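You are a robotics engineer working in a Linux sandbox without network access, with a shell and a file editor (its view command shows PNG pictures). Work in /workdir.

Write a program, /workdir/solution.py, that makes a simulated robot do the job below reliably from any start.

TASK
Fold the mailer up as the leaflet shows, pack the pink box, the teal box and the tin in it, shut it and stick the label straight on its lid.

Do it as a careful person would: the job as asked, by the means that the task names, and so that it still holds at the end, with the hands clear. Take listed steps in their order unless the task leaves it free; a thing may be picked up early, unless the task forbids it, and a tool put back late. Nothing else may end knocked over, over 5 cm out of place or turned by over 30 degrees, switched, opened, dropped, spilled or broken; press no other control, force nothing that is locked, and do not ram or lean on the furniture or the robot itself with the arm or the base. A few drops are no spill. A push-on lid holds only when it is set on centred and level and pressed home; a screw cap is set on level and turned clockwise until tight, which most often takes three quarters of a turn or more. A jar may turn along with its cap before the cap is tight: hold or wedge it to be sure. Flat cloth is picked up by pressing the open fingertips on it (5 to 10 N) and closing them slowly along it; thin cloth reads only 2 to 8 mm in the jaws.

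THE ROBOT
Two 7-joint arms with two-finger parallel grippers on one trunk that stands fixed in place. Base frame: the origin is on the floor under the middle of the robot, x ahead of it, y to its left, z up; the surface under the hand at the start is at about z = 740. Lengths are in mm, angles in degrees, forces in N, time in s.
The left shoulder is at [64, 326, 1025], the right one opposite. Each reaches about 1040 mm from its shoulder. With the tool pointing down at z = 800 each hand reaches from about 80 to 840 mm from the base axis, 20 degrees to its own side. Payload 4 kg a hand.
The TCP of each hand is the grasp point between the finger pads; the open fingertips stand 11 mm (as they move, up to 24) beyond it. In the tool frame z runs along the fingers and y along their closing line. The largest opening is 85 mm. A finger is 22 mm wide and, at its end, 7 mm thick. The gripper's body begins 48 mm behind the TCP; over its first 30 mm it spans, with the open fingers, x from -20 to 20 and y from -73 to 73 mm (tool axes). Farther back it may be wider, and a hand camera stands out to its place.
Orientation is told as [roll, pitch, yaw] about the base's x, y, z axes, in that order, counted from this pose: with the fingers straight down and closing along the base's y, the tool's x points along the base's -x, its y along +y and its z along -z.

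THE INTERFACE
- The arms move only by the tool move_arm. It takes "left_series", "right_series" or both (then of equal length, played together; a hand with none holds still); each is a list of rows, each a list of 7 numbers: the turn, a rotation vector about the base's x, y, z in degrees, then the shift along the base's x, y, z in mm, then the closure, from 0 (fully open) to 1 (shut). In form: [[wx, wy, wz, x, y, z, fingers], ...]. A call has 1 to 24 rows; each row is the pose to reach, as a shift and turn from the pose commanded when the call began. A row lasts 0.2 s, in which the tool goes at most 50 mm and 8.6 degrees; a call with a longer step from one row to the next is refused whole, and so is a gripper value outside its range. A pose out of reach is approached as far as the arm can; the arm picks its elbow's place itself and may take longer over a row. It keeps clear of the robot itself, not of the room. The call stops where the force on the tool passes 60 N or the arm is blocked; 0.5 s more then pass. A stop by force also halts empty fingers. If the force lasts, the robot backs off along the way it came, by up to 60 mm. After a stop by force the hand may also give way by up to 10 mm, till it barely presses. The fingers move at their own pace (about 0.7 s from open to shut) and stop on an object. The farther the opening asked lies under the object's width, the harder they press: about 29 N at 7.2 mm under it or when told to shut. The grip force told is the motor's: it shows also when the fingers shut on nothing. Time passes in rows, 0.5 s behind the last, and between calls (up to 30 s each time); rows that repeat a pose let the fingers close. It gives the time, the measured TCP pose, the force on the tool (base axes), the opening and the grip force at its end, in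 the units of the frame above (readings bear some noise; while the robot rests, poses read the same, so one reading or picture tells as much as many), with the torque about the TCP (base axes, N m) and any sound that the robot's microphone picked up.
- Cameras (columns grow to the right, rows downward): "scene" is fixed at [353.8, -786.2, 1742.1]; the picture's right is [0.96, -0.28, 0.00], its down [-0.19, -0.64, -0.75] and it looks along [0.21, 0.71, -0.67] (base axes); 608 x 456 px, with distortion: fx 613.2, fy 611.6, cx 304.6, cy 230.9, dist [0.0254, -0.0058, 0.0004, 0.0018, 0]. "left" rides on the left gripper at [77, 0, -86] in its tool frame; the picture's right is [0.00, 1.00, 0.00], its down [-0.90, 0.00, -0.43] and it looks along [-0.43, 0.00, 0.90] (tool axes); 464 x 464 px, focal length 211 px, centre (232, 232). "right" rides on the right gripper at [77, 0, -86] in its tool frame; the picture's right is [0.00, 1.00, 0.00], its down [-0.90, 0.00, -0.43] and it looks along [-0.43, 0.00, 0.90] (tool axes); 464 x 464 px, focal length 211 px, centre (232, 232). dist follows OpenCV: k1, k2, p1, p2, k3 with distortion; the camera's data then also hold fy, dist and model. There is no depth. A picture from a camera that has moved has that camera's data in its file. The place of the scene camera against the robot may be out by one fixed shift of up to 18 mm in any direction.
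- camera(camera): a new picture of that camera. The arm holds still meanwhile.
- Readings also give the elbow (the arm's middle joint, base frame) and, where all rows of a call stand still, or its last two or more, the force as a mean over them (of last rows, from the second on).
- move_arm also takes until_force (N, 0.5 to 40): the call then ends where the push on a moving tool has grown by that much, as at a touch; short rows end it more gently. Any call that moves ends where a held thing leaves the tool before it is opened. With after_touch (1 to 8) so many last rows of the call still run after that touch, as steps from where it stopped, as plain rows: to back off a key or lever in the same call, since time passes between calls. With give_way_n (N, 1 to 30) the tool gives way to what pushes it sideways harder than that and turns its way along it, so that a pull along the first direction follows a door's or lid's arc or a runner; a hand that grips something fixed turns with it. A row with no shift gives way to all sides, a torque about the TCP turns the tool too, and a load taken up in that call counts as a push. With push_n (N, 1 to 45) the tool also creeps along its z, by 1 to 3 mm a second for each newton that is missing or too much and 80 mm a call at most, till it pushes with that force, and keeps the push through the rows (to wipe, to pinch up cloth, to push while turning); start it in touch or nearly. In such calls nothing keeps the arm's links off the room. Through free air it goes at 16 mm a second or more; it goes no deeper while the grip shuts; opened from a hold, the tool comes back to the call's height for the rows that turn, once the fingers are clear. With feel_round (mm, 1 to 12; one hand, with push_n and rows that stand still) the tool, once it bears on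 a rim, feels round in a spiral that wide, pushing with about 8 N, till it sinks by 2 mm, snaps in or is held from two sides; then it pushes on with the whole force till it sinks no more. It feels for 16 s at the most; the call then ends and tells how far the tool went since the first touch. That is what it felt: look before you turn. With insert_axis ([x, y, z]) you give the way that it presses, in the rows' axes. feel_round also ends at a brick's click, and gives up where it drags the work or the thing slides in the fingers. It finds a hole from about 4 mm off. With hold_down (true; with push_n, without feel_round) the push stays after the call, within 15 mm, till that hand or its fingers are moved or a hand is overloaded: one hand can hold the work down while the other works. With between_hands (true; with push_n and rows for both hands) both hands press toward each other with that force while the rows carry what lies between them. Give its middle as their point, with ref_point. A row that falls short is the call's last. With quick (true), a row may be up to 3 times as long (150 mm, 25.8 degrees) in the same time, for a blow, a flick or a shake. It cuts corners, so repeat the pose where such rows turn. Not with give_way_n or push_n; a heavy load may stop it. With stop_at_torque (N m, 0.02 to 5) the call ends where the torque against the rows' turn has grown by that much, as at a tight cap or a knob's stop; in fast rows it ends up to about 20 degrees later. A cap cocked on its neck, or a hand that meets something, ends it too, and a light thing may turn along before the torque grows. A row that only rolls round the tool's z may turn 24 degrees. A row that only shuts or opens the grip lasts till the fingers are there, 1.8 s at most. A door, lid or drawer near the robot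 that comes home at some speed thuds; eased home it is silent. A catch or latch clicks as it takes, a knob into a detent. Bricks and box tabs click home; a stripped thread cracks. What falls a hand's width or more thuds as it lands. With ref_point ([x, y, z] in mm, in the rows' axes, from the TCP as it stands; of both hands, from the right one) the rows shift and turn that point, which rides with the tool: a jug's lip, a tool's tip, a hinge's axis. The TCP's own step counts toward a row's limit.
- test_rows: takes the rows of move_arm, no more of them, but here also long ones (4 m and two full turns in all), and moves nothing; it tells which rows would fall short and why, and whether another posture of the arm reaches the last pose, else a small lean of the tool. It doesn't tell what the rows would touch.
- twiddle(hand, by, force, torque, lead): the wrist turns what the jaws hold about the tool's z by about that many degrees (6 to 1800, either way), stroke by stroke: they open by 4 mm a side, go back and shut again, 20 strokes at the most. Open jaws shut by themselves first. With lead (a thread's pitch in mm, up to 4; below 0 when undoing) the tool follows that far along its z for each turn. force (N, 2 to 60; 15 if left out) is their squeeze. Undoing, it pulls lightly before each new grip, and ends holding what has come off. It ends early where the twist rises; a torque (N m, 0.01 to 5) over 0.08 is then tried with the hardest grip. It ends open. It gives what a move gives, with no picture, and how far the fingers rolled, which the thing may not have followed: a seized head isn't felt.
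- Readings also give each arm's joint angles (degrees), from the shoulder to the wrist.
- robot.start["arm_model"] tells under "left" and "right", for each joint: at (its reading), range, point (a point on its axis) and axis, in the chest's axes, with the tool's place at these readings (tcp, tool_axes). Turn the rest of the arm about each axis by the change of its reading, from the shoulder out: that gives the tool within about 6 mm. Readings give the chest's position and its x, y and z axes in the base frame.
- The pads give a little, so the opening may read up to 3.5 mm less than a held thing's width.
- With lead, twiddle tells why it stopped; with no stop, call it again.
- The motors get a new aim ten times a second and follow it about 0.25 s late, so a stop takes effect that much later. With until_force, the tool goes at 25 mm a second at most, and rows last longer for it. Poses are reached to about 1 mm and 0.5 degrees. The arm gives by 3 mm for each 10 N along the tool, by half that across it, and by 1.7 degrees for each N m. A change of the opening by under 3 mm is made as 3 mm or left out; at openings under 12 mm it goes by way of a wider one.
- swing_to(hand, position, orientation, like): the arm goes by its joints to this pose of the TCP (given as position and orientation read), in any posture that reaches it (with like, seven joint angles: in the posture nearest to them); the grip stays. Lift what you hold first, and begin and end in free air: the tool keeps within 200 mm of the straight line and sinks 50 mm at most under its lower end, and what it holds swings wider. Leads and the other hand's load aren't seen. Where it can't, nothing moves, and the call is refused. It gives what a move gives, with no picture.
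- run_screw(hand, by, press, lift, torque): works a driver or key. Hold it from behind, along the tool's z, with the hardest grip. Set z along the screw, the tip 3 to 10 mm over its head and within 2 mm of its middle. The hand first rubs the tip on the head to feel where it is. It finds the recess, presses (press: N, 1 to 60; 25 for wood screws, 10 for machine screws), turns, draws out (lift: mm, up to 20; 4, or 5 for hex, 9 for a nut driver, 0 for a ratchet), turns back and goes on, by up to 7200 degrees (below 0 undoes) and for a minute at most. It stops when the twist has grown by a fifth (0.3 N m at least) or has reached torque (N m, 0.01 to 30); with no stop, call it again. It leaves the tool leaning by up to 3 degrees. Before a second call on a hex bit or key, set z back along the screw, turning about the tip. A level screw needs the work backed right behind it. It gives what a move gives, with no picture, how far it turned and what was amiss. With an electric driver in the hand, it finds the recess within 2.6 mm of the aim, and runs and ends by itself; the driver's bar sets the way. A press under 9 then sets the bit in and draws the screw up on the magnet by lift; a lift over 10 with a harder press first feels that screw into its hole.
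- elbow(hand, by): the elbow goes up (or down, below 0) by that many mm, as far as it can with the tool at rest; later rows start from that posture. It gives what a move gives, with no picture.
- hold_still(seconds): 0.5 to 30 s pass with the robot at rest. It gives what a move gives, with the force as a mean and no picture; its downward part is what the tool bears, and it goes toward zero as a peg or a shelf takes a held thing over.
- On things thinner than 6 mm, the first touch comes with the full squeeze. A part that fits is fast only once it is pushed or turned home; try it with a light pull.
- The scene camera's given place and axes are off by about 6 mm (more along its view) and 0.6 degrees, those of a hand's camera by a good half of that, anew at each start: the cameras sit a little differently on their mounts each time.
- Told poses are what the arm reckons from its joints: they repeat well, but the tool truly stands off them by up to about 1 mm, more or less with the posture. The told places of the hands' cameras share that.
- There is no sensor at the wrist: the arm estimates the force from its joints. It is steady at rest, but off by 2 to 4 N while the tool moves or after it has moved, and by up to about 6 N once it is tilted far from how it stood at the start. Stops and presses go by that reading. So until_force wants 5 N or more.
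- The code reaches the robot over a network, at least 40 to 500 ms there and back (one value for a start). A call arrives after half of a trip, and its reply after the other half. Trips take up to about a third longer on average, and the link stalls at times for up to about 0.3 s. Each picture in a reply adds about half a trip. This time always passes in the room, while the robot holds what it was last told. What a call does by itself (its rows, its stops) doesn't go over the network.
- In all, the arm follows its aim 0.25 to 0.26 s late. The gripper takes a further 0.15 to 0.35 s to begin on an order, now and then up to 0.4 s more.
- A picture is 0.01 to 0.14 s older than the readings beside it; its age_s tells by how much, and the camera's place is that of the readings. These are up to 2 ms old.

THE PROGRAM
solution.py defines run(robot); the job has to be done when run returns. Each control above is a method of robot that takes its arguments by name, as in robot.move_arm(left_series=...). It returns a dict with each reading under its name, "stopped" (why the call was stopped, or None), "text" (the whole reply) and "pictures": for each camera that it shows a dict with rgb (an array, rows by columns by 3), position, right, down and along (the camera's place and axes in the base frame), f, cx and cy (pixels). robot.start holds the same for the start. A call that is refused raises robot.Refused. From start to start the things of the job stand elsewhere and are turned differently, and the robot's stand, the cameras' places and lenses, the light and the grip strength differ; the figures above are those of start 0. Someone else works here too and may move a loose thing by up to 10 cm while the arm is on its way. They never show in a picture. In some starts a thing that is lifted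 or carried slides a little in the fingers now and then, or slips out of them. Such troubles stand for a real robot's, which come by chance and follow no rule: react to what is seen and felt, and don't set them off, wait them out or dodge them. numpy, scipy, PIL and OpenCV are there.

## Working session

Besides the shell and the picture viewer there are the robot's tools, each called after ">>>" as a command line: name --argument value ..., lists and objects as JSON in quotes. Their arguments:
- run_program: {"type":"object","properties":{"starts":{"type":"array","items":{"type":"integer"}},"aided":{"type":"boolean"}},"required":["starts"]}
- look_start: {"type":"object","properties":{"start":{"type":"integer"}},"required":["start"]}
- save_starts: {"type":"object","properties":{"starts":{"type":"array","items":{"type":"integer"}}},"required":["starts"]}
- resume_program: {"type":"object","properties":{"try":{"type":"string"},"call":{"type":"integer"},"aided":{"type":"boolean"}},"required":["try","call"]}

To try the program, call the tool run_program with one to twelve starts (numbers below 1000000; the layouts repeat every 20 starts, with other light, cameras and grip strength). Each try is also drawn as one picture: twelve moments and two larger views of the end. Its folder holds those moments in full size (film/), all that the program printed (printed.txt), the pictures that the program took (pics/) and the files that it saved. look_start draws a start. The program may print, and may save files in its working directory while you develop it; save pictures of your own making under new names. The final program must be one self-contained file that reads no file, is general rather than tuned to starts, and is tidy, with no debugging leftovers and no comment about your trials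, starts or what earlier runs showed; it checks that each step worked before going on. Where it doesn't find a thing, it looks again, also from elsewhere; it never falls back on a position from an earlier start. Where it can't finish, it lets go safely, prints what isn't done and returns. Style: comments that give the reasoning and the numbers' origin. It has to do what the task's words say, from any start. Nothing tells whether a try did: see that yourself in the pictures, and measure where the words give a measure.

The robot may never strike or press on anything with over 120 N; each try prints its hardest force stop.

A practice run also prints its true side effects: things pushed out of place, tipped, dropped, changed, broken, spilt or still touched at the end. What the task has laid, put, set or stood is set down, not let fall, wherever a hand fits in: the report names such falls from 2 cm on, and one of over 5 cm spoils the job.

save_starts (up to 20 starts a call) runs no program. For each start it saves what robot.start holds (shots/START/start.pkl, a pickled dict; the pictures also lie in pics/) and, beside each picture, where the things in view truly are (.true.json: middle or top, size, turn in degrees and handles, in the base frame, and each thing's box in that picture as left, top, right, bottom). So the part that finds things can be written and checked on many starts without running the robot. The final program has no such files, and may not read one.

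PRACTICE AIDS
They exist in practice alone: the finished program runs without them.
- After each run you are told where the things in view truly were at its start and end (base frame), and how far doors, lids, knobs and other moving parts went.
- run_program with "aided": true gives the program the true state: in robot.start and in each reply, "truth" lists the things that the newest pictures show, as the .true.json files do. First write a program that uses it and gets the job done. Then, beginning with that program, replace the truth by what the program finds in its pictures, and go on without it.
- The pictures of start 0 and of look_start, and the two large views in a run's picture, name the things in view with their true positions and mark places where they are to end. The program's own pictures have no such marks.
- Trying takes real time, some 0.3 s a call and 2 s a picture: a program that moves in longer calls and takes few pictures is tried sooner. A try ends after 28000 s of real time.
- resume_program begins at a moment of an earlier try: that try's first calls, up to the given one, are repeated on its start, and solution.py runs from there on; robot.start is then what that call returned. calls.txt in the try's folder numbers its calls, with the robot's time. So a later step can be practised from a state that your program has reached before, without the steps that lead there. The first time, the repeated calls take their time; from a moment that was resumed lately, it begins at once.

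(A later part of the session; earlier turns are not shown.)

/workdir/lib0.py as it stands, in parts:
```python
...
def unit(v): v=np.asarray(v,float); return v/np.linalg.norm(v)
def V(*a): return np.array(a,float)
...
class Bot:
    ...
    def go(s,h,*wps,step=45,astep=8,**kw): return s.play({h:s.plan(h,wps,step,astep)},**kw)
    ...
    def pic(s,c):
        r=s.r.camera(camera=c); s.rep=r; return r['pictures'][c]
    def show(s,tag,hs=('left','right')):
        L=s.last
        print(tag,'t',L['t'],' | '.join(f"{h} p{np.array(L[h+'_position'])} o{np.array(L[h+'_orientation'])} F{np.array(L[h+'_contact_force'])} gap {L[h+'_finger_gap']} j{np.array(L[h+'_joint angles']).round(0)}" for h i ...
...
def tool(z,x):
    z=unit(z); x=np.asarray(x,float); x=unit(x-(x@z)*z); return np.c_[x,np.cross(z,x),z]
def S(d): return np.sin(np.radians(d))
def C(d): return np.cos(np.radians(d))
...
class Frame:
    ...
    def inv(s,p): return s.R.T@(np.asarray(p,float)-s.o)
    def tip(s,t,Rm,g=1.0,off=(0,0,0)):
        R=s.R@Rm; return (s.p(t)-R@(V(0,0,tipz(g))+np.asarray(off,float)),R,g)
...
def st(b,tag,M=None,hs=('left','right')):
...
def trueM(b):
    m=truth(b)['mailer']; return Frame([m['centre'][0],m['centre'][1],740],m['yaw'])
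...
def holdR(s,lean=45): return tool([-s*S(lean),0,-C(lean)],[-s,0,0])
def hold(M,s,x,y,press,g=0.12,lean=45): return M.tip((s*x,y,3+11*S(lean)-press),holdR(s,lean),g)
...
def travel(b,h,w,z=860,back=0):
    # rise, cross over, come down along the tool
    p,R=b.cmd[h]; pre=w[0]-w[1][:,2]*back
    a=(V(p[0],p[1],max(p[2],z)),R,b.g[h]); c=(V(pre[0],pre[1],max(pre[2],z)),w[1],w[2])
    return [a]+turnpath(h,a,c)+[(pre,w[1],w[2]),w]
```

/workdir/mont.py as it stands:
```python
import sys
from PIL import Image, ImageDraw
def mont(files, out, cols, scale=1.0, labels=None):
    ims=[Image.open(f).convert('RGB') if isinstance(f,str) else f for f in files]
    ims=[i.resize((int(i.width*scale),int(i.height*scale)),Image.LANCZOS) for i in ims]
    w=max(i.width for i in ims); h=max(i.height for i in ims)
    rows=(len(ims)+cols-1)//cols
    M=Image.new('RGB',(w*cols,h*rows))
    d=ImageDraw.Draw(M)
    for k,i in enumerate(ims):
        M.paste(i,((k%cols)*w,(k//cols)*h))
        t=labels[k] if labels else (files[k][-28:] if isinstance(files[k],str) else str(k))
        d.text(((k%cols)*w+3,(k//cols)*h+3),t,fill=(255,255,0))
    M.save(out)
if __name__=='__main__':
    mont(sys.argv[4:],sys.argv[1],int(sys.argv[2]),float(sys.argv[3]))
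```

>>> resume_program --try "015_start18" --call 34 --aided true

```text
start 18: the program ran to its end; ended at 112 s after 16 calls; force stops 0; side effects: rp mailer front is still touched; picture: runs/017_start18/film.png
truly, at the start (base frame, mm): mailer middle [630.0, -2.0, 741.0], turned -86.0 degrees; pink box middle [584.0, 373.0, 752.0], turned -131.0 degrees; mailer inside top [634.0, -2.0, 743.0], turned -86.0 degrees; teal box middle [775.0, 326.0, 752.0], turned -16.0 degrees; tin middle [676.0, 306.0, 750.0], turned -158.0 degrees; label middle [673.0, -331.0, 816.0], turned -74.0 degrees; mailer right front ear middle [565.0, -118.0, 741.0], turned to -0.0 degrees (shut 90.0, open 0.0); mailer left inner wall middle [618.0, 170.0, 741.0], turned to 0.0 degrees (shut 90.0, open 0.0); mailer left front ear middle [550.0, 103.0, 741.0], turned to -0.0 degrees (shut 90.0, open 0.0); mailer left wall top middle [620.0, 143.0, 741.0], turned to 0.0 degrees (shut 90.0, open 0.0); mailer front wall middle [556.0, -7.0, 741.0], turned to 0.0 degrees (shut 90.0, open 0.0); mailer left outer wall middle [622.0, 115.0, 741.0], turned to -0.0 degrees (shut 90.0, open 0.0); mailer right outer wall middle [638.0, -120.0, 741.0], turned to -0.0 degrees (shut 90.0, open 0.0); mailer right wall top middle [640.0, -148.0, 741.0], turned to 0.0 degrees (shut 90.0, open 0.0); mailer right inner wall middle [642.0, -175.0, 741.0], turned to 0.0 degrees (shut 90.0, open 0.0); mailer left back ear middle [695.0, 114.0, 741.0], turned to 0.0 degrees (shut 90.0, open 0.0)
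truly, at the end (base frame, mm): mailer middle [546.0, -13.0, 742.0], turned -86.0 degrees; pink box middle [584.0, 373.0, 752.0], turned -131.0 degrees; mailer inside top [550.0, -13.0, 743.0], turned -86.0 degrees; teal box middle [775.0, 326.0, 752.0], turned -16.0 degrees; tin middle [676.0, 306.0, 750.0], turned -158.0 degrees; label middle [673.0, -331.0, 816.0], turned -74.0 degrees; mailer front wall middle [512.0, -16.0, 760.0], turned to 131.3 degrees (shut 90.0, open 0.0); mailer right front ear middle [519.0, -126.0, 759.0], turned to 0.1 degrees (shut 90.0, open 0.0); mailer right outer wall middle [554.0, -131.0, 742.0], turned to 0.2 degrees (shut 90.0, open 0.0); mailer left front ear middle [504.0, 95.0, 759.0], turned to 0.2 degrees (shut 90.0, open 0.0); mailer right wall top middle [556.0, -159.0, 742.0], turned to -0.0 degrees (shut 90.0, open 0.0); mailer back wall middle [620.0, -8.0, 742.0], turned to 0.1 degrees (shut 90.0, open 0.0); mailer right back ear middle [626.0, -119.0, 742.0], turned to 0.9 degrees (shut 90.0, open 0.0); mailer left outer wall middle [537.0, 105.0, 742.0], turned to 0.1 degrees (shut 90.0, open 0.0); mailer right inner wall middle [558.0, -186.0, 742.0], turned to -0.0 degrees (shut 90.0, open 0.0); mailer left wall top middle [535.0, 132.0, 742.0], turned to -0.0 degrees (shut 90.0, open 0.0)
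truly, parts that move: mailer right front ear turns from 90 (shut) to 0 (open) degrees: -0 at the start, -0 to 0.4 on the way, 0.1 at the end; mailer left inner wall turns from 90 (shut) to 0 (open) degrees: 0 at the start, 0 to 0 on the way, -0 at the end; mailer left front ear turns from 90 (shut) to 0 (open) degrees: -0 at the start, -0 to 0.5 on the way, 0.2 at the end; mailer left wall top turns from 90 (shut) to 0 (open) degrees: 0 at the start, 0 to 0 on the way, -0 at the end; mailer front wall turns from 90 (shut) to 0 (open) degrees: 0 at the start, 0 to 131.3 on the way, 131.3 at the end; mailer left outer wall turns from 90 (shut) to 0 (open) degrees: -0 at the start, -0 to 0.1 on the way, 0.1 at the end; mailer right outer wall turns from 90 (shut) to 0 (open) degrees: -0 at the start, -0 to 0.7 on the way, 0.2 at the end; mailer right wall top turns from 90 (shut) to 0 (open) degrees: 0 at the start, 0 to 0 on the way, -0 at the end
a t 76.1 right p[496.4 -60.7 786.6] o[ -0.4   0.4 -85.9] F[-2.3 -2.1 14.8] gap 2.8 j[ 36.  45.   9.  92. -10.  44.  71.]
a t 83.0 left p[480.7  58.  849.1] o[ -0.5 -48.1 -82.6] F[3.6 0.8 0.4] gap 84.8 j[ -0.  41.  -9. 116. -79.  42. -33.]
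over t85 M[542, -14, 741],-86,0 FW=128 lFE=0 rBE=1 |r [ 45.9 -36.2  17.8] F[ 1.  0. 13.]
a t 85.4 right p[523.4 -59.5 777. ] o[-37.8  -0.2 -85.9] F[ 0.5 -0.5 12.6] gap 2.8 j[ 24.  78.   2.  29. -14. 109.  71.]
back t98 M[542, -13, 741],-86,0 FW=100 lFE=0 rBE=1 |r [ 45.8 -45.4  21.5] F[ 1. -1. 12.]
 rel t100 M[545, -14, 741],-86,0 FW=96 lFE=0 rBE=1 |r [ 46.1 -45.7  14.9] F[-1.  1.  3.]
4.8
 rel t101 M[548, -13, 742],-86,0 FW=90 lFE=0 rBE=1 |r [ 46.3 -45.9  13.6] F[-0. -1.  1.]
8.4
 rel t103 M[551, -13, 742],-86,0 FW=84 lFE=0 rBE=1 |r [ 46.3 -45.9  13.7] F[-0. -1.  1.]
12.4
 rel t105 M[552, -13, 742],-86,0 FW=80 lFE=0 rBE=1 |r [ 46.3 -45.8  13.9] F[-0. -1.  1.]
17.6
 rel t106 M[554, -13, 742],-85,0 FW=76 lFE=0 rBE=1 |r [ 46.  -45.8  13.7] F[-1. -0.  0.]
25.6
  NOTE right hand out of reach, approached as far as the arm can: row 9 (row 9: joint 6 at its end (1 is at the shoulder); short by 6.0 mm and 8.0 degrees)
over t112 M[546, -13, 741],-86,0 FW=131 rBE=1 |r [ 45.9 -38.2   9.8] F[-1. -0.  2.]
a t 111.8 right p[522.6 -59.6 768. ] o[-41.4  -0.1 -86.1] F[-0.4  1.4  2.3] gap 3.2 j[ 23.  84.   2.  19. -15. 117.  69.]
```

```bash
cd /workdir; d=$(ls -d runs/* | tail -1); python3 - <<E
from PIL import Image
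import glob
from mont import mont
fs=sorted(glob.glob('$d/pics/*left.png'))[-3:]
mont([Image.open(f).rotate(180).crop((100,100,364,364)).point(lambda v:255*(v/255)**0.7) for f in fs],'v/a.png',3,1.7)
E
```

```text
(no output)
```

View /workdir/v/a.png

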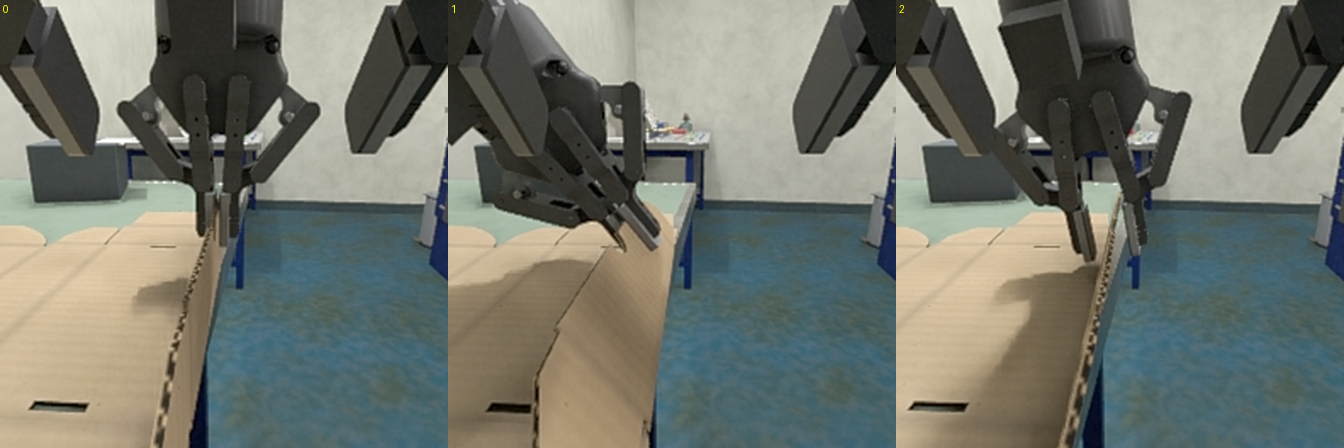

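```bash
cd /workdir; cat > exp/e12.py <<'E'
def run(robot):
    b=Bot(robot); M=trueM(b)
    def drag(name,R,g,z,dv,step,off=(0,0,0),at=(0,0)):
        M=trueM(b); a=V(*at,0)
        b.go('left',*travel(b,'left',M.tip(a+V(0,0,z+20),R,g,off),z=800))
        b.go('left',M.tip(a+V(0,0,z-8),R,g,off),step=5)
        b.go('left',M.tip(a+V(*dv,z-8),R,g,off),step=step); st(b,name,M,['left'])
        print('   moved',M.inv(trueM(b).o))
        b.go('left',M.tip(a+V(*dv,z+20),R,g,off))
    RV=tool([0,0,-1],[0,1,0])
    drag('closed',RV,1,3,(0,-40),5)
    drag('closed fast',RV,1,3,(-40,0),20)
    drag('lean open',holdR(-1,30),0.12,8.5,(0,-40),5)
    Rp=tool([S(30),0,-C(30)],[0,1,0]); sg=np.sign(Rp[2,1])
    drag('lean pad',Rp,1,6.5,(-20,0),5)
    M=trueM(b)
    b.go('left',*travel(b,'left',hold(M,-1,-5,15,-10),z=800))
    b.go('left',hold(M,-1,-5,15,26),step=5); st(b,'hold',M,['left'])
    def flift(name,P,n,L,pen,angs,g=0.0,tilt=7,cam=1):
        n=unit(n); RR=tool(-n*S(tilt)+V(0,0,-C(tilt)),cam*np.cross([0,0,-1],n))
        sg=np.sign(RR[:,1]@n); off=(0,sg*85*(1-g)/2,0); z0=7*S(tilt)
        T=lambda u,z: M.tip(V(*P)+n*u+V(0,0,z),RR,g,off)
        b.go('right',*travel(b,'right',T(6,8))); b.show('f',['right'])
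        b.go('right',T(6,z0-1),T(-pen,z0-1),step=3); st(b,name+' push',M,['right'])
        for a in angs:
            b.go('right',T((L-pen)*C(a)-L,z0-1+(L-pen)*S(a)+3*min(1,a/10)),step=3); st(b,' arc%d'%a,M,['right'])
        b.pic('scene'); st(b,' pic',M,[])
        b.go('right',T(0,50),T(10,100)); st(b,' off',M,[])
    flift('FW',(40,-98.5,0),(0,-1,0),49,13,(10,20,30,40,50,60,70),g=0.6,tilt=5,cam=-1)
E
cat lib0.py kin0.py exp/e12.py > solution.py
```

```text
(no output)
```

>>> run_program --starts '[9]' --aided true

```text
start 9: the program ran to its end; ended at 74 s after 32 calls; force stops 1, the hardest at 60 N; side effects: rp mailer is still touched; rp mailer back is still touched; picture: runs/018_start9/film.png
truly, at the start (base frame, mm): mailer middle [627.0, -57.0, 741.0], turned -85.0 degrees; pink box middle [533.0, 268.0, 752.0], turned 130.0 degrees; mailer inside top [631.0, -57.0, 743.0], turned -85.0 degrees; teal box middle [754.0, 178.0, 752.0], turned -117.0 degrees; tin middle [618.0, 244.0, 750.0], turned -143.0 degrees; label middle [741.0, -336.0, 816.0], turned -104.0 degrees; mailer right front ear middle [564.0, -175.0, 741.0], turned to -0.0 degrees (shut 90.0, open 0.0); mailer left inner wall middle [611.0, 115.0, 741.0], turned to 0.0 degrees (shut 90.0, open 0.0); mailer left wall top middle [614.0, 88.0, 741.0], turned to 0.0 degrees (shut 90.0, open 0.0); mailer left front ear middle [544.0, 47.0, 741.0], turned to -0.0 degrees (shut 90.0, open 0.0); mailer right wall top middle [640.0, -203.0, 741.0], turned to 0.0 degrees (shut 90.0, open 0.0); mailer right outer wall middle [637.0, -175.0, 741.0], turned to -0.0 degrees (shut 90.0, open 0.0); mailer right inner wall middle [642.0, -230.0, 741.0], turned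 to 0.0 degrees (shut 90.0, open 0.0); mailer left outer wall middle [616.0, 60.0, 741.0], turned to -0.0 degrees (shut 90.0, open 0.0); mailer front wall middle [553.0, -64.0, 741.0], turned to 0.0 degrees (shut 90.0, open 0.0); mailer left back ear middle [689.0, 60.0, 741.0], turned to 0.0 degrees (shut 90.0, open 0.0)
truly, at the end (base frame, mm): mailer middle [589.0, -31.0, 741.0], turned -84.0 degrees; pink box middle [533.0, 268.0, 752.0], turned 130.0 degrees; mailer inside top [593.0, -31.0, 743.0], turned -84.0 degrees; teal box middle [754.0, 178.0, 752.0], turned -117.0 degrees; tin middle [618.0, 244.0, 750.0], turned -143.0 degrees; label middle [741.0, -336.0, 816.0], turned -104.0 degrees; mailer back wall middle [663.0, -24.0, 741.0], turned to -0.0 degrees (shut 90.0, open 0.0); mailer front wall middle [516.0, -39.0, 741.0], turned to 0.0 degrees (shut 90.0, open 0.0); mailer left outer wall middle [577.0, 86.0, 742.0], turned to 0.9 degrees (shut 90.0, open 0.0); mailer left back ear middle [650.0, 87.0, 742.0], turned to 0.0 degrees (shut 90.0, open 0.0); mailer right outer wall middle [602.0, -149.0, 742.0], turned to 0.5 degrees (shut 90.0, open 0.0); mailer right back ear middle [673.0, -134.0, 742.0], turned to 0.5 degrees (shut 90.0, open 0.0); mailer lid middle [735.0, -16.0, 742.0], turned to 0.0 degrees (shut 90.0, open 0.0); mailer left front ear middle [505.0, 71.0, 742.0], turned to 0.0 degrees (shut 90.0, open 0.0); mailer left wall top middle [574.0, 114.0, 742.0], turned to -0.1 degrees (shut 90.0, open 0.0); mailer right front ear middle [529.0, -149.0, 742.0], turned to 0.4 degrees (shut 90.0, open 0.0)
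truly, parts that move: mailer right front ear turns from 90 (shut) to 0 (open) degrees: -0 at the start, -0 to 0.4 on the way, 0.4 at the end; mailer left inner wall turns from 90 (shut) to 0 (open) degrees: 0 at the start, 0 to 0 on the way, -0 at the end; mailer left wall top turns from 90 (shut) to 0 (open) degrees: 0 at the start, -0.1 to 0 on the way, -0.1 at the end; mailer left front ear turns from 90 (shut) to 0 (open) degrees: -0 at the start, -0 to -0 on the way, 0 at the end; mailer right wall top turns from 90 (shut) to 0 (open) degrees: 0 at the start, 0 to 0 on the way, -0 at the end; mailer right outer wall turns from 90 (shut) to 0 (open) degrees: -0 at the start, -0 to 0.5 on the way, 0.5 at the end; mailer right inner wall turns from 90 (shut) to 0 (open) degrees: 0 at the start, 0 to 0 on the way, 0 at the end; mailer left outer wall turns from 90 (shut) to 0 (open) degrees: -0 at the start, -0 to 0.9 on the way, 0.9 at the end
closed t12 M[607, -60, 741],-85,0  |l [  0.9 -34.3   2.5] F[0. 4. 9.]
   moved [  1.2 -20.2   0. ]
closed fast t18 M[606, -42, 741],-86,0  |l [-34.8   1.6   2.7] F[ 4. -0.  2.]
   moved [-17.9   1.6   0. ]
lean open t28 M[586, -42, 741],-85,0  |l [ -0.2 -34.4   7.7] F[-1.  3.  7.]
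   moved [  0.7 -19.1   0. ]
  NOTE stopped in row 1 (left hand): the held thing left the tool; the commanded pose is now the measured one
lean pad t38 M[585, -32, 741],-85,0  |l [-16.6   1.    4. ] F[ 6. -3.  6.]
   moved [-10.    0.9   0. ]
hold t46 M[584, -31, 741],-85,0  |l [ 4.9 16.9  9.8] F[-7. -8. 37.]
f t 56.9 right p[498.4 -79.3 772.6] o[-4.9  0.  95.2] F[-0.7 -0.4  0.5] gap 33.5 j[  40.   44.   15.   99.  -15.   34. -103.]
  NOTE stops so far: 1, the hardest at 60 N
  NOTE stopped in row 10 (left hand): the force on the tool passed its limit at 60 N (the readings are from after the stop); the commanded pose is now the measured one
FW push t60 M[589, -31, 741],-84,0 lOW=1 rBE=0 rOW=0 |r [ 41.6 -75.5   0.9] F[0. 1. 3.]
  NOTE stops so far: 1, the hardest at 60 N
 arc10 t62 M[589, -31, 741],-84,0 lOW=1 rBE=0 rOW=0 |r [ 39.9 -69.5   9.4] F[1. 1. 1.]
  NOTE stops so far: 1, the hardest at 60 N
 arc20 t64 M[589, -31, 741],-84,0 lOW=1 rBE=0 rOW=0 |r [ 39.5 -68.3  16. ] F[1. 0. 0.]
  NOTE stops so far: 1, the hardest at 60 N
 arc30 t66 M[589, -31, 741],-84,0 lOW=1 rBE=0 rOW=0 |r [ 40.  -65.7  22. ] F[ 1.  0. -0.]
  NOTE stops so far: 1, the hardest at 60 N
 arc40 t67 M[589, -31, 741],-84,0 lOW=1 rBE=0 rOW=0 |r [ 39.3 -62.1  27. ] F[-0.  1.  0.]
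  NOTE stops so far: 1, the hardest at 60 N
 arc50 t69 M[589, -31, 741],-84,0 lOW=1 rBE=0 rOW=0 |r [ 40.4 -57.4  31.3] F[1. 0. 0.]
  NOTE stops so far: 1, the hardest at 60 N
 arc60 t70 M[589, -31, 741],-84,0 lOW=1 rBE=0 rOW=0 |r [ 39.7 -52.1  34.7] F[-0. -1.  0.]
  NOTE stops so far: 1, the hardest at 60 N
 arc70 t72 M[589, -31, 741],-84,0 lOW=1 rBE=0 rOW=0 |r [ 39.4 -46.1  37.7] F[-2. -1.  0.]
 pic t72 M[589, -31, 741],-84,0 lOW=1 rBE=0 rOW=0
  NOTE stops so far: 1, the hardest at 60 N
 off t74 M[589, -31, 741],-84,0 lOW=1 rBE=0 rOW=0
```

```bash
cd /workdir; ls; ls exp runs; cat lib0.py; cat kin0.py
```

```text
L.py
exp
kin0.py
lib0.py
mont.py
pics
runs
shots
solution.py
start0
v
vis0.py
exp:
e1.py
e10.py
e11.py
e12.py
e2.py
e3.py
e4.py
e5.py
e6.py
e7.py
e8.py
e9.py

runs:
002_start0
003_start0
004_start0
005_start18
006_start18
007_start18
008_start18
009_start18
010_start18
011_start18
012_start18
013_start18
014_start18
015_start18
016_start18
017_start18
018_start9
import numpy as np, cv2, time
from scipy.spatial.transform import Rotation as Rot, Slerp
np.set_printoptions(precision=1, suppress=True, linewidth=200)
R0 = np.diag([-1.0, 1.0, -1.0])
def rpy2R(o): return Rot.from_euler('xyz', o, degrees=True).as_matrix() @ R0
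def R2rpy(R): return Rot.from_matrix(R @ R0.T).as_euler('xyz', degrees=True)
def rot(axis, deg):
    a=np.asarray(axis,float); return Rot.from_rotvec(a/np.linalg.norm(a)*np.radians(deg)).as_matrix()
def Rz(d): return rot([0,0,1],d)
def unit(v): v=np.asarray(v,float); return v/np.linalg.norm(v)
def V(*a): return np.array(a,float)
CAMP=V(77,0,-86); CAMR=np.array([[0,1,0],[-0.9035,0,-0.4286],[-0.4286,0,0.9035]]).T  # columns right, down, along in tool
class Bot:
    def __init__(s, robot):
        s.r=robot; s.last=robot.start; s.cmd={}; s.g={}
        for h in ('left','right'):
            s.sync(h); s.g[h]=float(np.clip(1-s.last[h+'_finger_gap']/85,0,1))
    def pose(s,h): return np.array(s.last[h+'_position'],float), rpy2R(s.last[h+'_orientation'])
    def sync(s,h): s.cmd[h]=s.pose(h)
    def force(s,h): return np.array(s.last[h+'_contact_force'])
    def plan(s,h,wps,step=45,astep=8):
        p,R=s.cmd[h]; g=s.g[h]; out=[]
        for w in wps:
            p1=p if w[0] is None else np.asarray(w[0],float); R1=R if len(w)<2 or w[1] is None else w[1]; g1=g if len(w)<3 or w[2] is None else w[2]
            rv=Rot.from_matrix(R1@R.T).as_rotvec()
            n=max(1,int(np.ceil(max(np.linalg.norm(p1-p)/step,np.degrees(np.linalg.norm(rv))/astep)-1e-6)))
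            for k in range(1,n+1):
                out.append((p+(p1-p)*k/n, Rot.from_rotvec(rv*k/n).as_matrix()@R, g1))
            p,R,g=p1,R1,g1
        return out
    def play(s,paths,**kw):
        n=max(len(v) for v in paths.values())
        paths={h:v+[v[-1]]*(n-len(v)) for h,v in paths.items()}
        for i in range(0,n,24):
            a={}
            for h,v in paths.items():
                p0,R0_=s.cmd[h]
                a[h+'_series']=[[*map(float,np.degrees(Rot.from_matrix(R@R0_.T).as_rotvec())),*map(float,p-p0),float(g)] for p,R,g in v[i:i+24]]
            s.last=s.r.move_arm(**a,**kw)
            for h,v in paths.items():
                p,R,g=v[i:i+24][-1]; s.cmd[h]=(p,R); s.g[h]=g
            s.notes()
            if s.last['stopped']:
                for h in paths: s.sync(h)
                if 'left the tool' in s.last['stopped'] and not kw.get('until_force'):
                    row=int(s.last['stopped'].split('row ')[1].split()[0])
                    return s.play({h:s.plan(h,v[i+row-1:]) for h,v in paths.items()},**kw)
                break
        return s.last
    def notes(s):
        for l in s.last['text'].split('\n'):
            if not l.startswith(('t:','left_','right_','chest','left joints','right joints')): print('  NOTE',l[:260])
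    def go(s,h,*wps,step=45,astep=8,**kw): return s.play({h:s.plan(h,wps,step,astep)},**kw)
    def go2(s,l,r,step=45,astep=8,**kw): return s.play({'left':s.plan('left',l,step,astep),'right':s.plan('right',r,step,astep)},**kw)
    def swing(s,h,p,R,like=None):
        kw={} if like is None else dict(like=[float(x) for x in like])
        s.last=s.r.swing_to(hand=h,position=[float(x) for x in p],orientation=[float(x) for x in R2rpy(R)],**kw); s.sync(h)
    def pic(s,c):
        r=s.r.camera(camera=c); s.rep=r; return r['pictures'][c]
    def show(s,tag,hs=('left','right')):
        L=s.last
        print(tag,'t',L['t'],' | '.join(f"{h} p{np.array(L[h+'_position'])} o{np.array(L[h+'_orientation'])} F{np.array(L[h+'_contact_force'])} gap {L[h+'_finger_gap']} j{np.array(L[h+'_joint angles']).round(0)}" for h in hs))
def campose(eye,target,up=(0,0,1)):
    al=unit(np.asarray(target,float)-eye); rt=unit(np.cross(al,up)); dn=np.cross(al,rt)
    R=np.c_[rt,dn,al]@CAMR.T
    R=Rot.from_matrix(R).as_matrix()
    return np.asarray(eye,float)-R@CAMP, R
def tool(z,x):
    z=unit(z); x=np.asarray(x,float); x=unit(x-(x@z)*z); return np.c_[x,np.cross(z,x),z]
def S(d): return np.sin(np.radians(d))
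def C(d): return np.cos(np.radians(d))
def tipz(g):
    # fingertip beyond TCP: parallelogram link of 57 mm
    gap=85*(1-g); return np.sqrt(57.15**2-(gap/2-5.5)**2)-32.7
class Frame:
    def __init__(s,o,yaw): s.o=np.asarray(o,float); s.yaw=yaw; s.R=Rz(yaw)
    def p(s,*v): return s.o+s.R@(V(*v) if len(v)==3 else np.asarray(v[0],float))
    def inv(s,p): return s.R.T@(np.asarray(p,float)-s.o)
    def tip(s,t,Rm,g=1.0,off=(0,0,0)):
        R=s.R@Rm; return (s.p(t)-R@(V(0,0,tipz(g))+np.asarray(off,float)),R,g)
def truth(b,rep=None):
    return {t['name']:t for t in (rep or b.last)['truth']}
SH={'mailer front wall':'FW','mailer back wall':'BW','mailer lid':'LID','mailer tuck flap':'TK'}
for sd,c in (('left','l'),('right','r')):
    for n,k in (('front ear','FE'),('back ear','BE'),('outer wall','OW'),('wall top','WT'),('inner wall','IW'),('lid wing','WG')): SH[f'mailer {sd} {n}']=c+k
def st(b,tag,M=None,hs=('left','right')):
    T=truth(b) if 'truth' in b.last else {}
    s=f"{tag} t{b.last['t']:.0f} "
    if 'mailer' in T: m=T['mailer']; s+=f"M{[int(x) for x in m['centre']]},{m['yaw']:.0f},{m['tilt']:.0f} "
    s+=' '.join(f"{SH[n]}={T[n]['now']:.0f}" for n in SH if n in T and abs(T[n]['now'])>=0.5)
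    for h in hs:
        p,R=b.pose(h); t=p+R@V(0,0,tipz(1-b.last[h+'_finger_gap']/85))
        F=b.force(h)
        if M: t=M.inv(t); F=M.R.T@F
        s+=f" |{h[0]} {t} F{F.round(0)}"
    for k in b.last:
        if 'sound' in k or 'heard' in k: s+=f' {k}:{b.last[k]}'
    print(s)
def trueM(b):
    m=truth(b)['mailer']; return Frame([m['centre'][0],m['centre'][1],740],m['yaw'])
HAND={1:'right',-1:'left'}
def pinchR(d,a,phi,camside=1):
    # tool z runs against d, leaning by phi toward a; camera on the upper side (away from a) if camside=1
    d=unit(d); a=unit(a)
    return tool(-(d*C(phi)+a*S(phi)), camside*(d*S(phi)-a*C(phi)))
def FWpinch(M,s,th,x=40,r=18,phi=40,g=1.0,dz=0,dn=0):
    d=V(0,-C(th),S(th)); n=V(0,S(th),C(th))
    return M.tip(V(s*x,-49.5,1.5+dz)+d*r+n*dn,pinchR(d,V(s,0,0),phi),g)
def holdR(s,lean=45): return tool([-s*S(lean),0,-C(lean)],[-s,0,0])
def hold(M,s,x,y,press,g=0.12,lean=45): return M.tip((s*x,y,3+11*S(lean)-press),holdR(s,lean),g)
def wait(n): return [(None,)]*n
def arc(f,a0,a1,step=6): return [f(a) for a in np.linspace(a0,a1,max(1,int(np.ceil(abs(a1-a0)/step)))+1)[1:]]
SHOULDER={'left':V(62,330),'right':V(62,-330)}
def split(h,p,R):
    z=R[:,2]; ax=np.cross([0,0,-1],z); n=np.linalg.norm(ax)
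    tl=ax/n*np.arctan2(n,-z[2]) if n>1e-9 else np.zeros(3)
    x=Rot.from_rotvec(-tl).as_matrix()@R[:,0]
    w=(p-310*z)[:2]-SHOULDER[h]; az=np.degrees(np.arctan2(w[1],w[0]))
    psi=np.degrees(np.arctan2(x[1],x[0]))
    return tl,az+(psi-az+180)%360-180
def join(tl,psi): return Rot.from_rotvec(tl).as_matrix()@tool([0,0,-1],[C(psi),S(psi),0])
def turnpath(h,a,w):
    t0,y0=split(h,a[0],a[1]); t1,y1=split(h,w[0],w[1])
    n=max(1,int(np.ceil((abs(y1-y0)+np.degrees(np.linalg.norm(t1-t0)))/24)))
    return [(a[0]+(w[0]-a[0])*k/n,join(t0+(t1-t0)*k/n,y0+(y1-y0)*k/n),w[2]) for k in range(1,n+1)]
def travel(b,h,w,z=860,back=0):
    # rise, cross over, come down along the tool
    p,R=b.cmd[h]; pre=w[0]-w[1][:,2]*back
    a=(V(p[0],p[1],max(p[2],z)),R,b.g[h]); c=(V(pre[0],pre[1],max(pre[2],z)),w[1],w[2])
    return [a]+turnpath(h,a,c)+[(pre,w[1],w[2]),w]
class Arm:
    def __init__(s,start,h):
        m=start['arm_model'][h]; s.h=h
        s.at=np.array(m['at']); s.lo,s.hi=np.array(m['range']).T
        c=np.array(start['chest position']); A=np.array(start['chest axes']).T
        s.pt=np.array(m['point'])@A.T+c; s.ax=np.array(m['axis'])@A.T; s.ax/=np.linalg.norm(s.ax,axis=1)[:,None]
        s.tcp=A@np.array(m['tcp'])+c; s.R=Rot.from_matrix(A@np.array(m['tool_axes']).T).as_matrix()
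        s.K=[np.array([[0,-a[2],a[1]],[a[2],0,-a[0]],[-a[1],a[0],0]]) for a in s.ax]; s.K2=[k@k for k in s.K]
    def fk(s,q):
        R=np.eye(3); t=np.zeros(3); P=np.zeros((7,3)); A=np.zeros((7,3)); d=np.radians(np.asarray(q)-s.at)
        for i in range(7):
            P[i]=R@s.pt[i]+t; A[i]=R@s.ax[i]
            Ri=np.eye(3)+np.sin(d[i])*s.K[i]+(1-np.cos(d[i]))*s.K2[i]
            t=t+R@(s.pt[i]-Ri@s.pt[i]); R=R@Ri
        return R@s.tcp+t,R@s.R,P,A
    def ik(s,q,p,R,it=30,clip=True):
        q=np.array(q,float)
        for _ in range(it):
            p0,R_,P,A=s.fk(q)
            e=np.r_[(p-p0)/300,cv2.Rodrigues(R@R_.T)[0].ravel()]
            if np.abs(e).max()<2e-4: break
            J=np.vstack([np.cross(A,p0-P).T/300,A.T])
            dq=J.T@np.linalg.solve(J@J.T+1e-3*np.eye(6),e)
            q+=np.degrees(dq*min(1,0.4/np.abs(dq).max()))
            if clip: q=np.clip(q,s.lo,s.hi)
        return q,np.abs(e).max()
    def margin(s,q): return np.minimum(q-s.lo,s.hi-q)
    def postures(s,p,R,n=60,seed=0):
        rng=np.random.default_rng(seed); out=[]
        for _ in range(n):
            q,e=s.ik(rng.uniform(s.lo,s.hi)*0.8,p,R,40)
            if e<1e-3: out.append(q)
        return out
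def natural(A,p,R,flip=False):
    best=None
    for j7 in (-120,0,120):
        for j5,j6 in (((0,50),) if not flip else ((120,-50),(-120,-50))):
            q,e=A.ik([0,45,0,80,j5,j6,j7],p,R,40)
            if e<1e-3 and (best is None or A.margin(q).min()>A.margin(best).min()): best=q
    return best
def swingn(b,h,w,like=None,flip=False):
    A=Arm(b.r.start,h)
    q=natural(A,w[0],w[1],flip) if like is None else like
    b.swing(h,w[0],w[1],q); print('swing',h,None if q is None else np.round(q),np.round(b.last[h+'_joint angles']))
```

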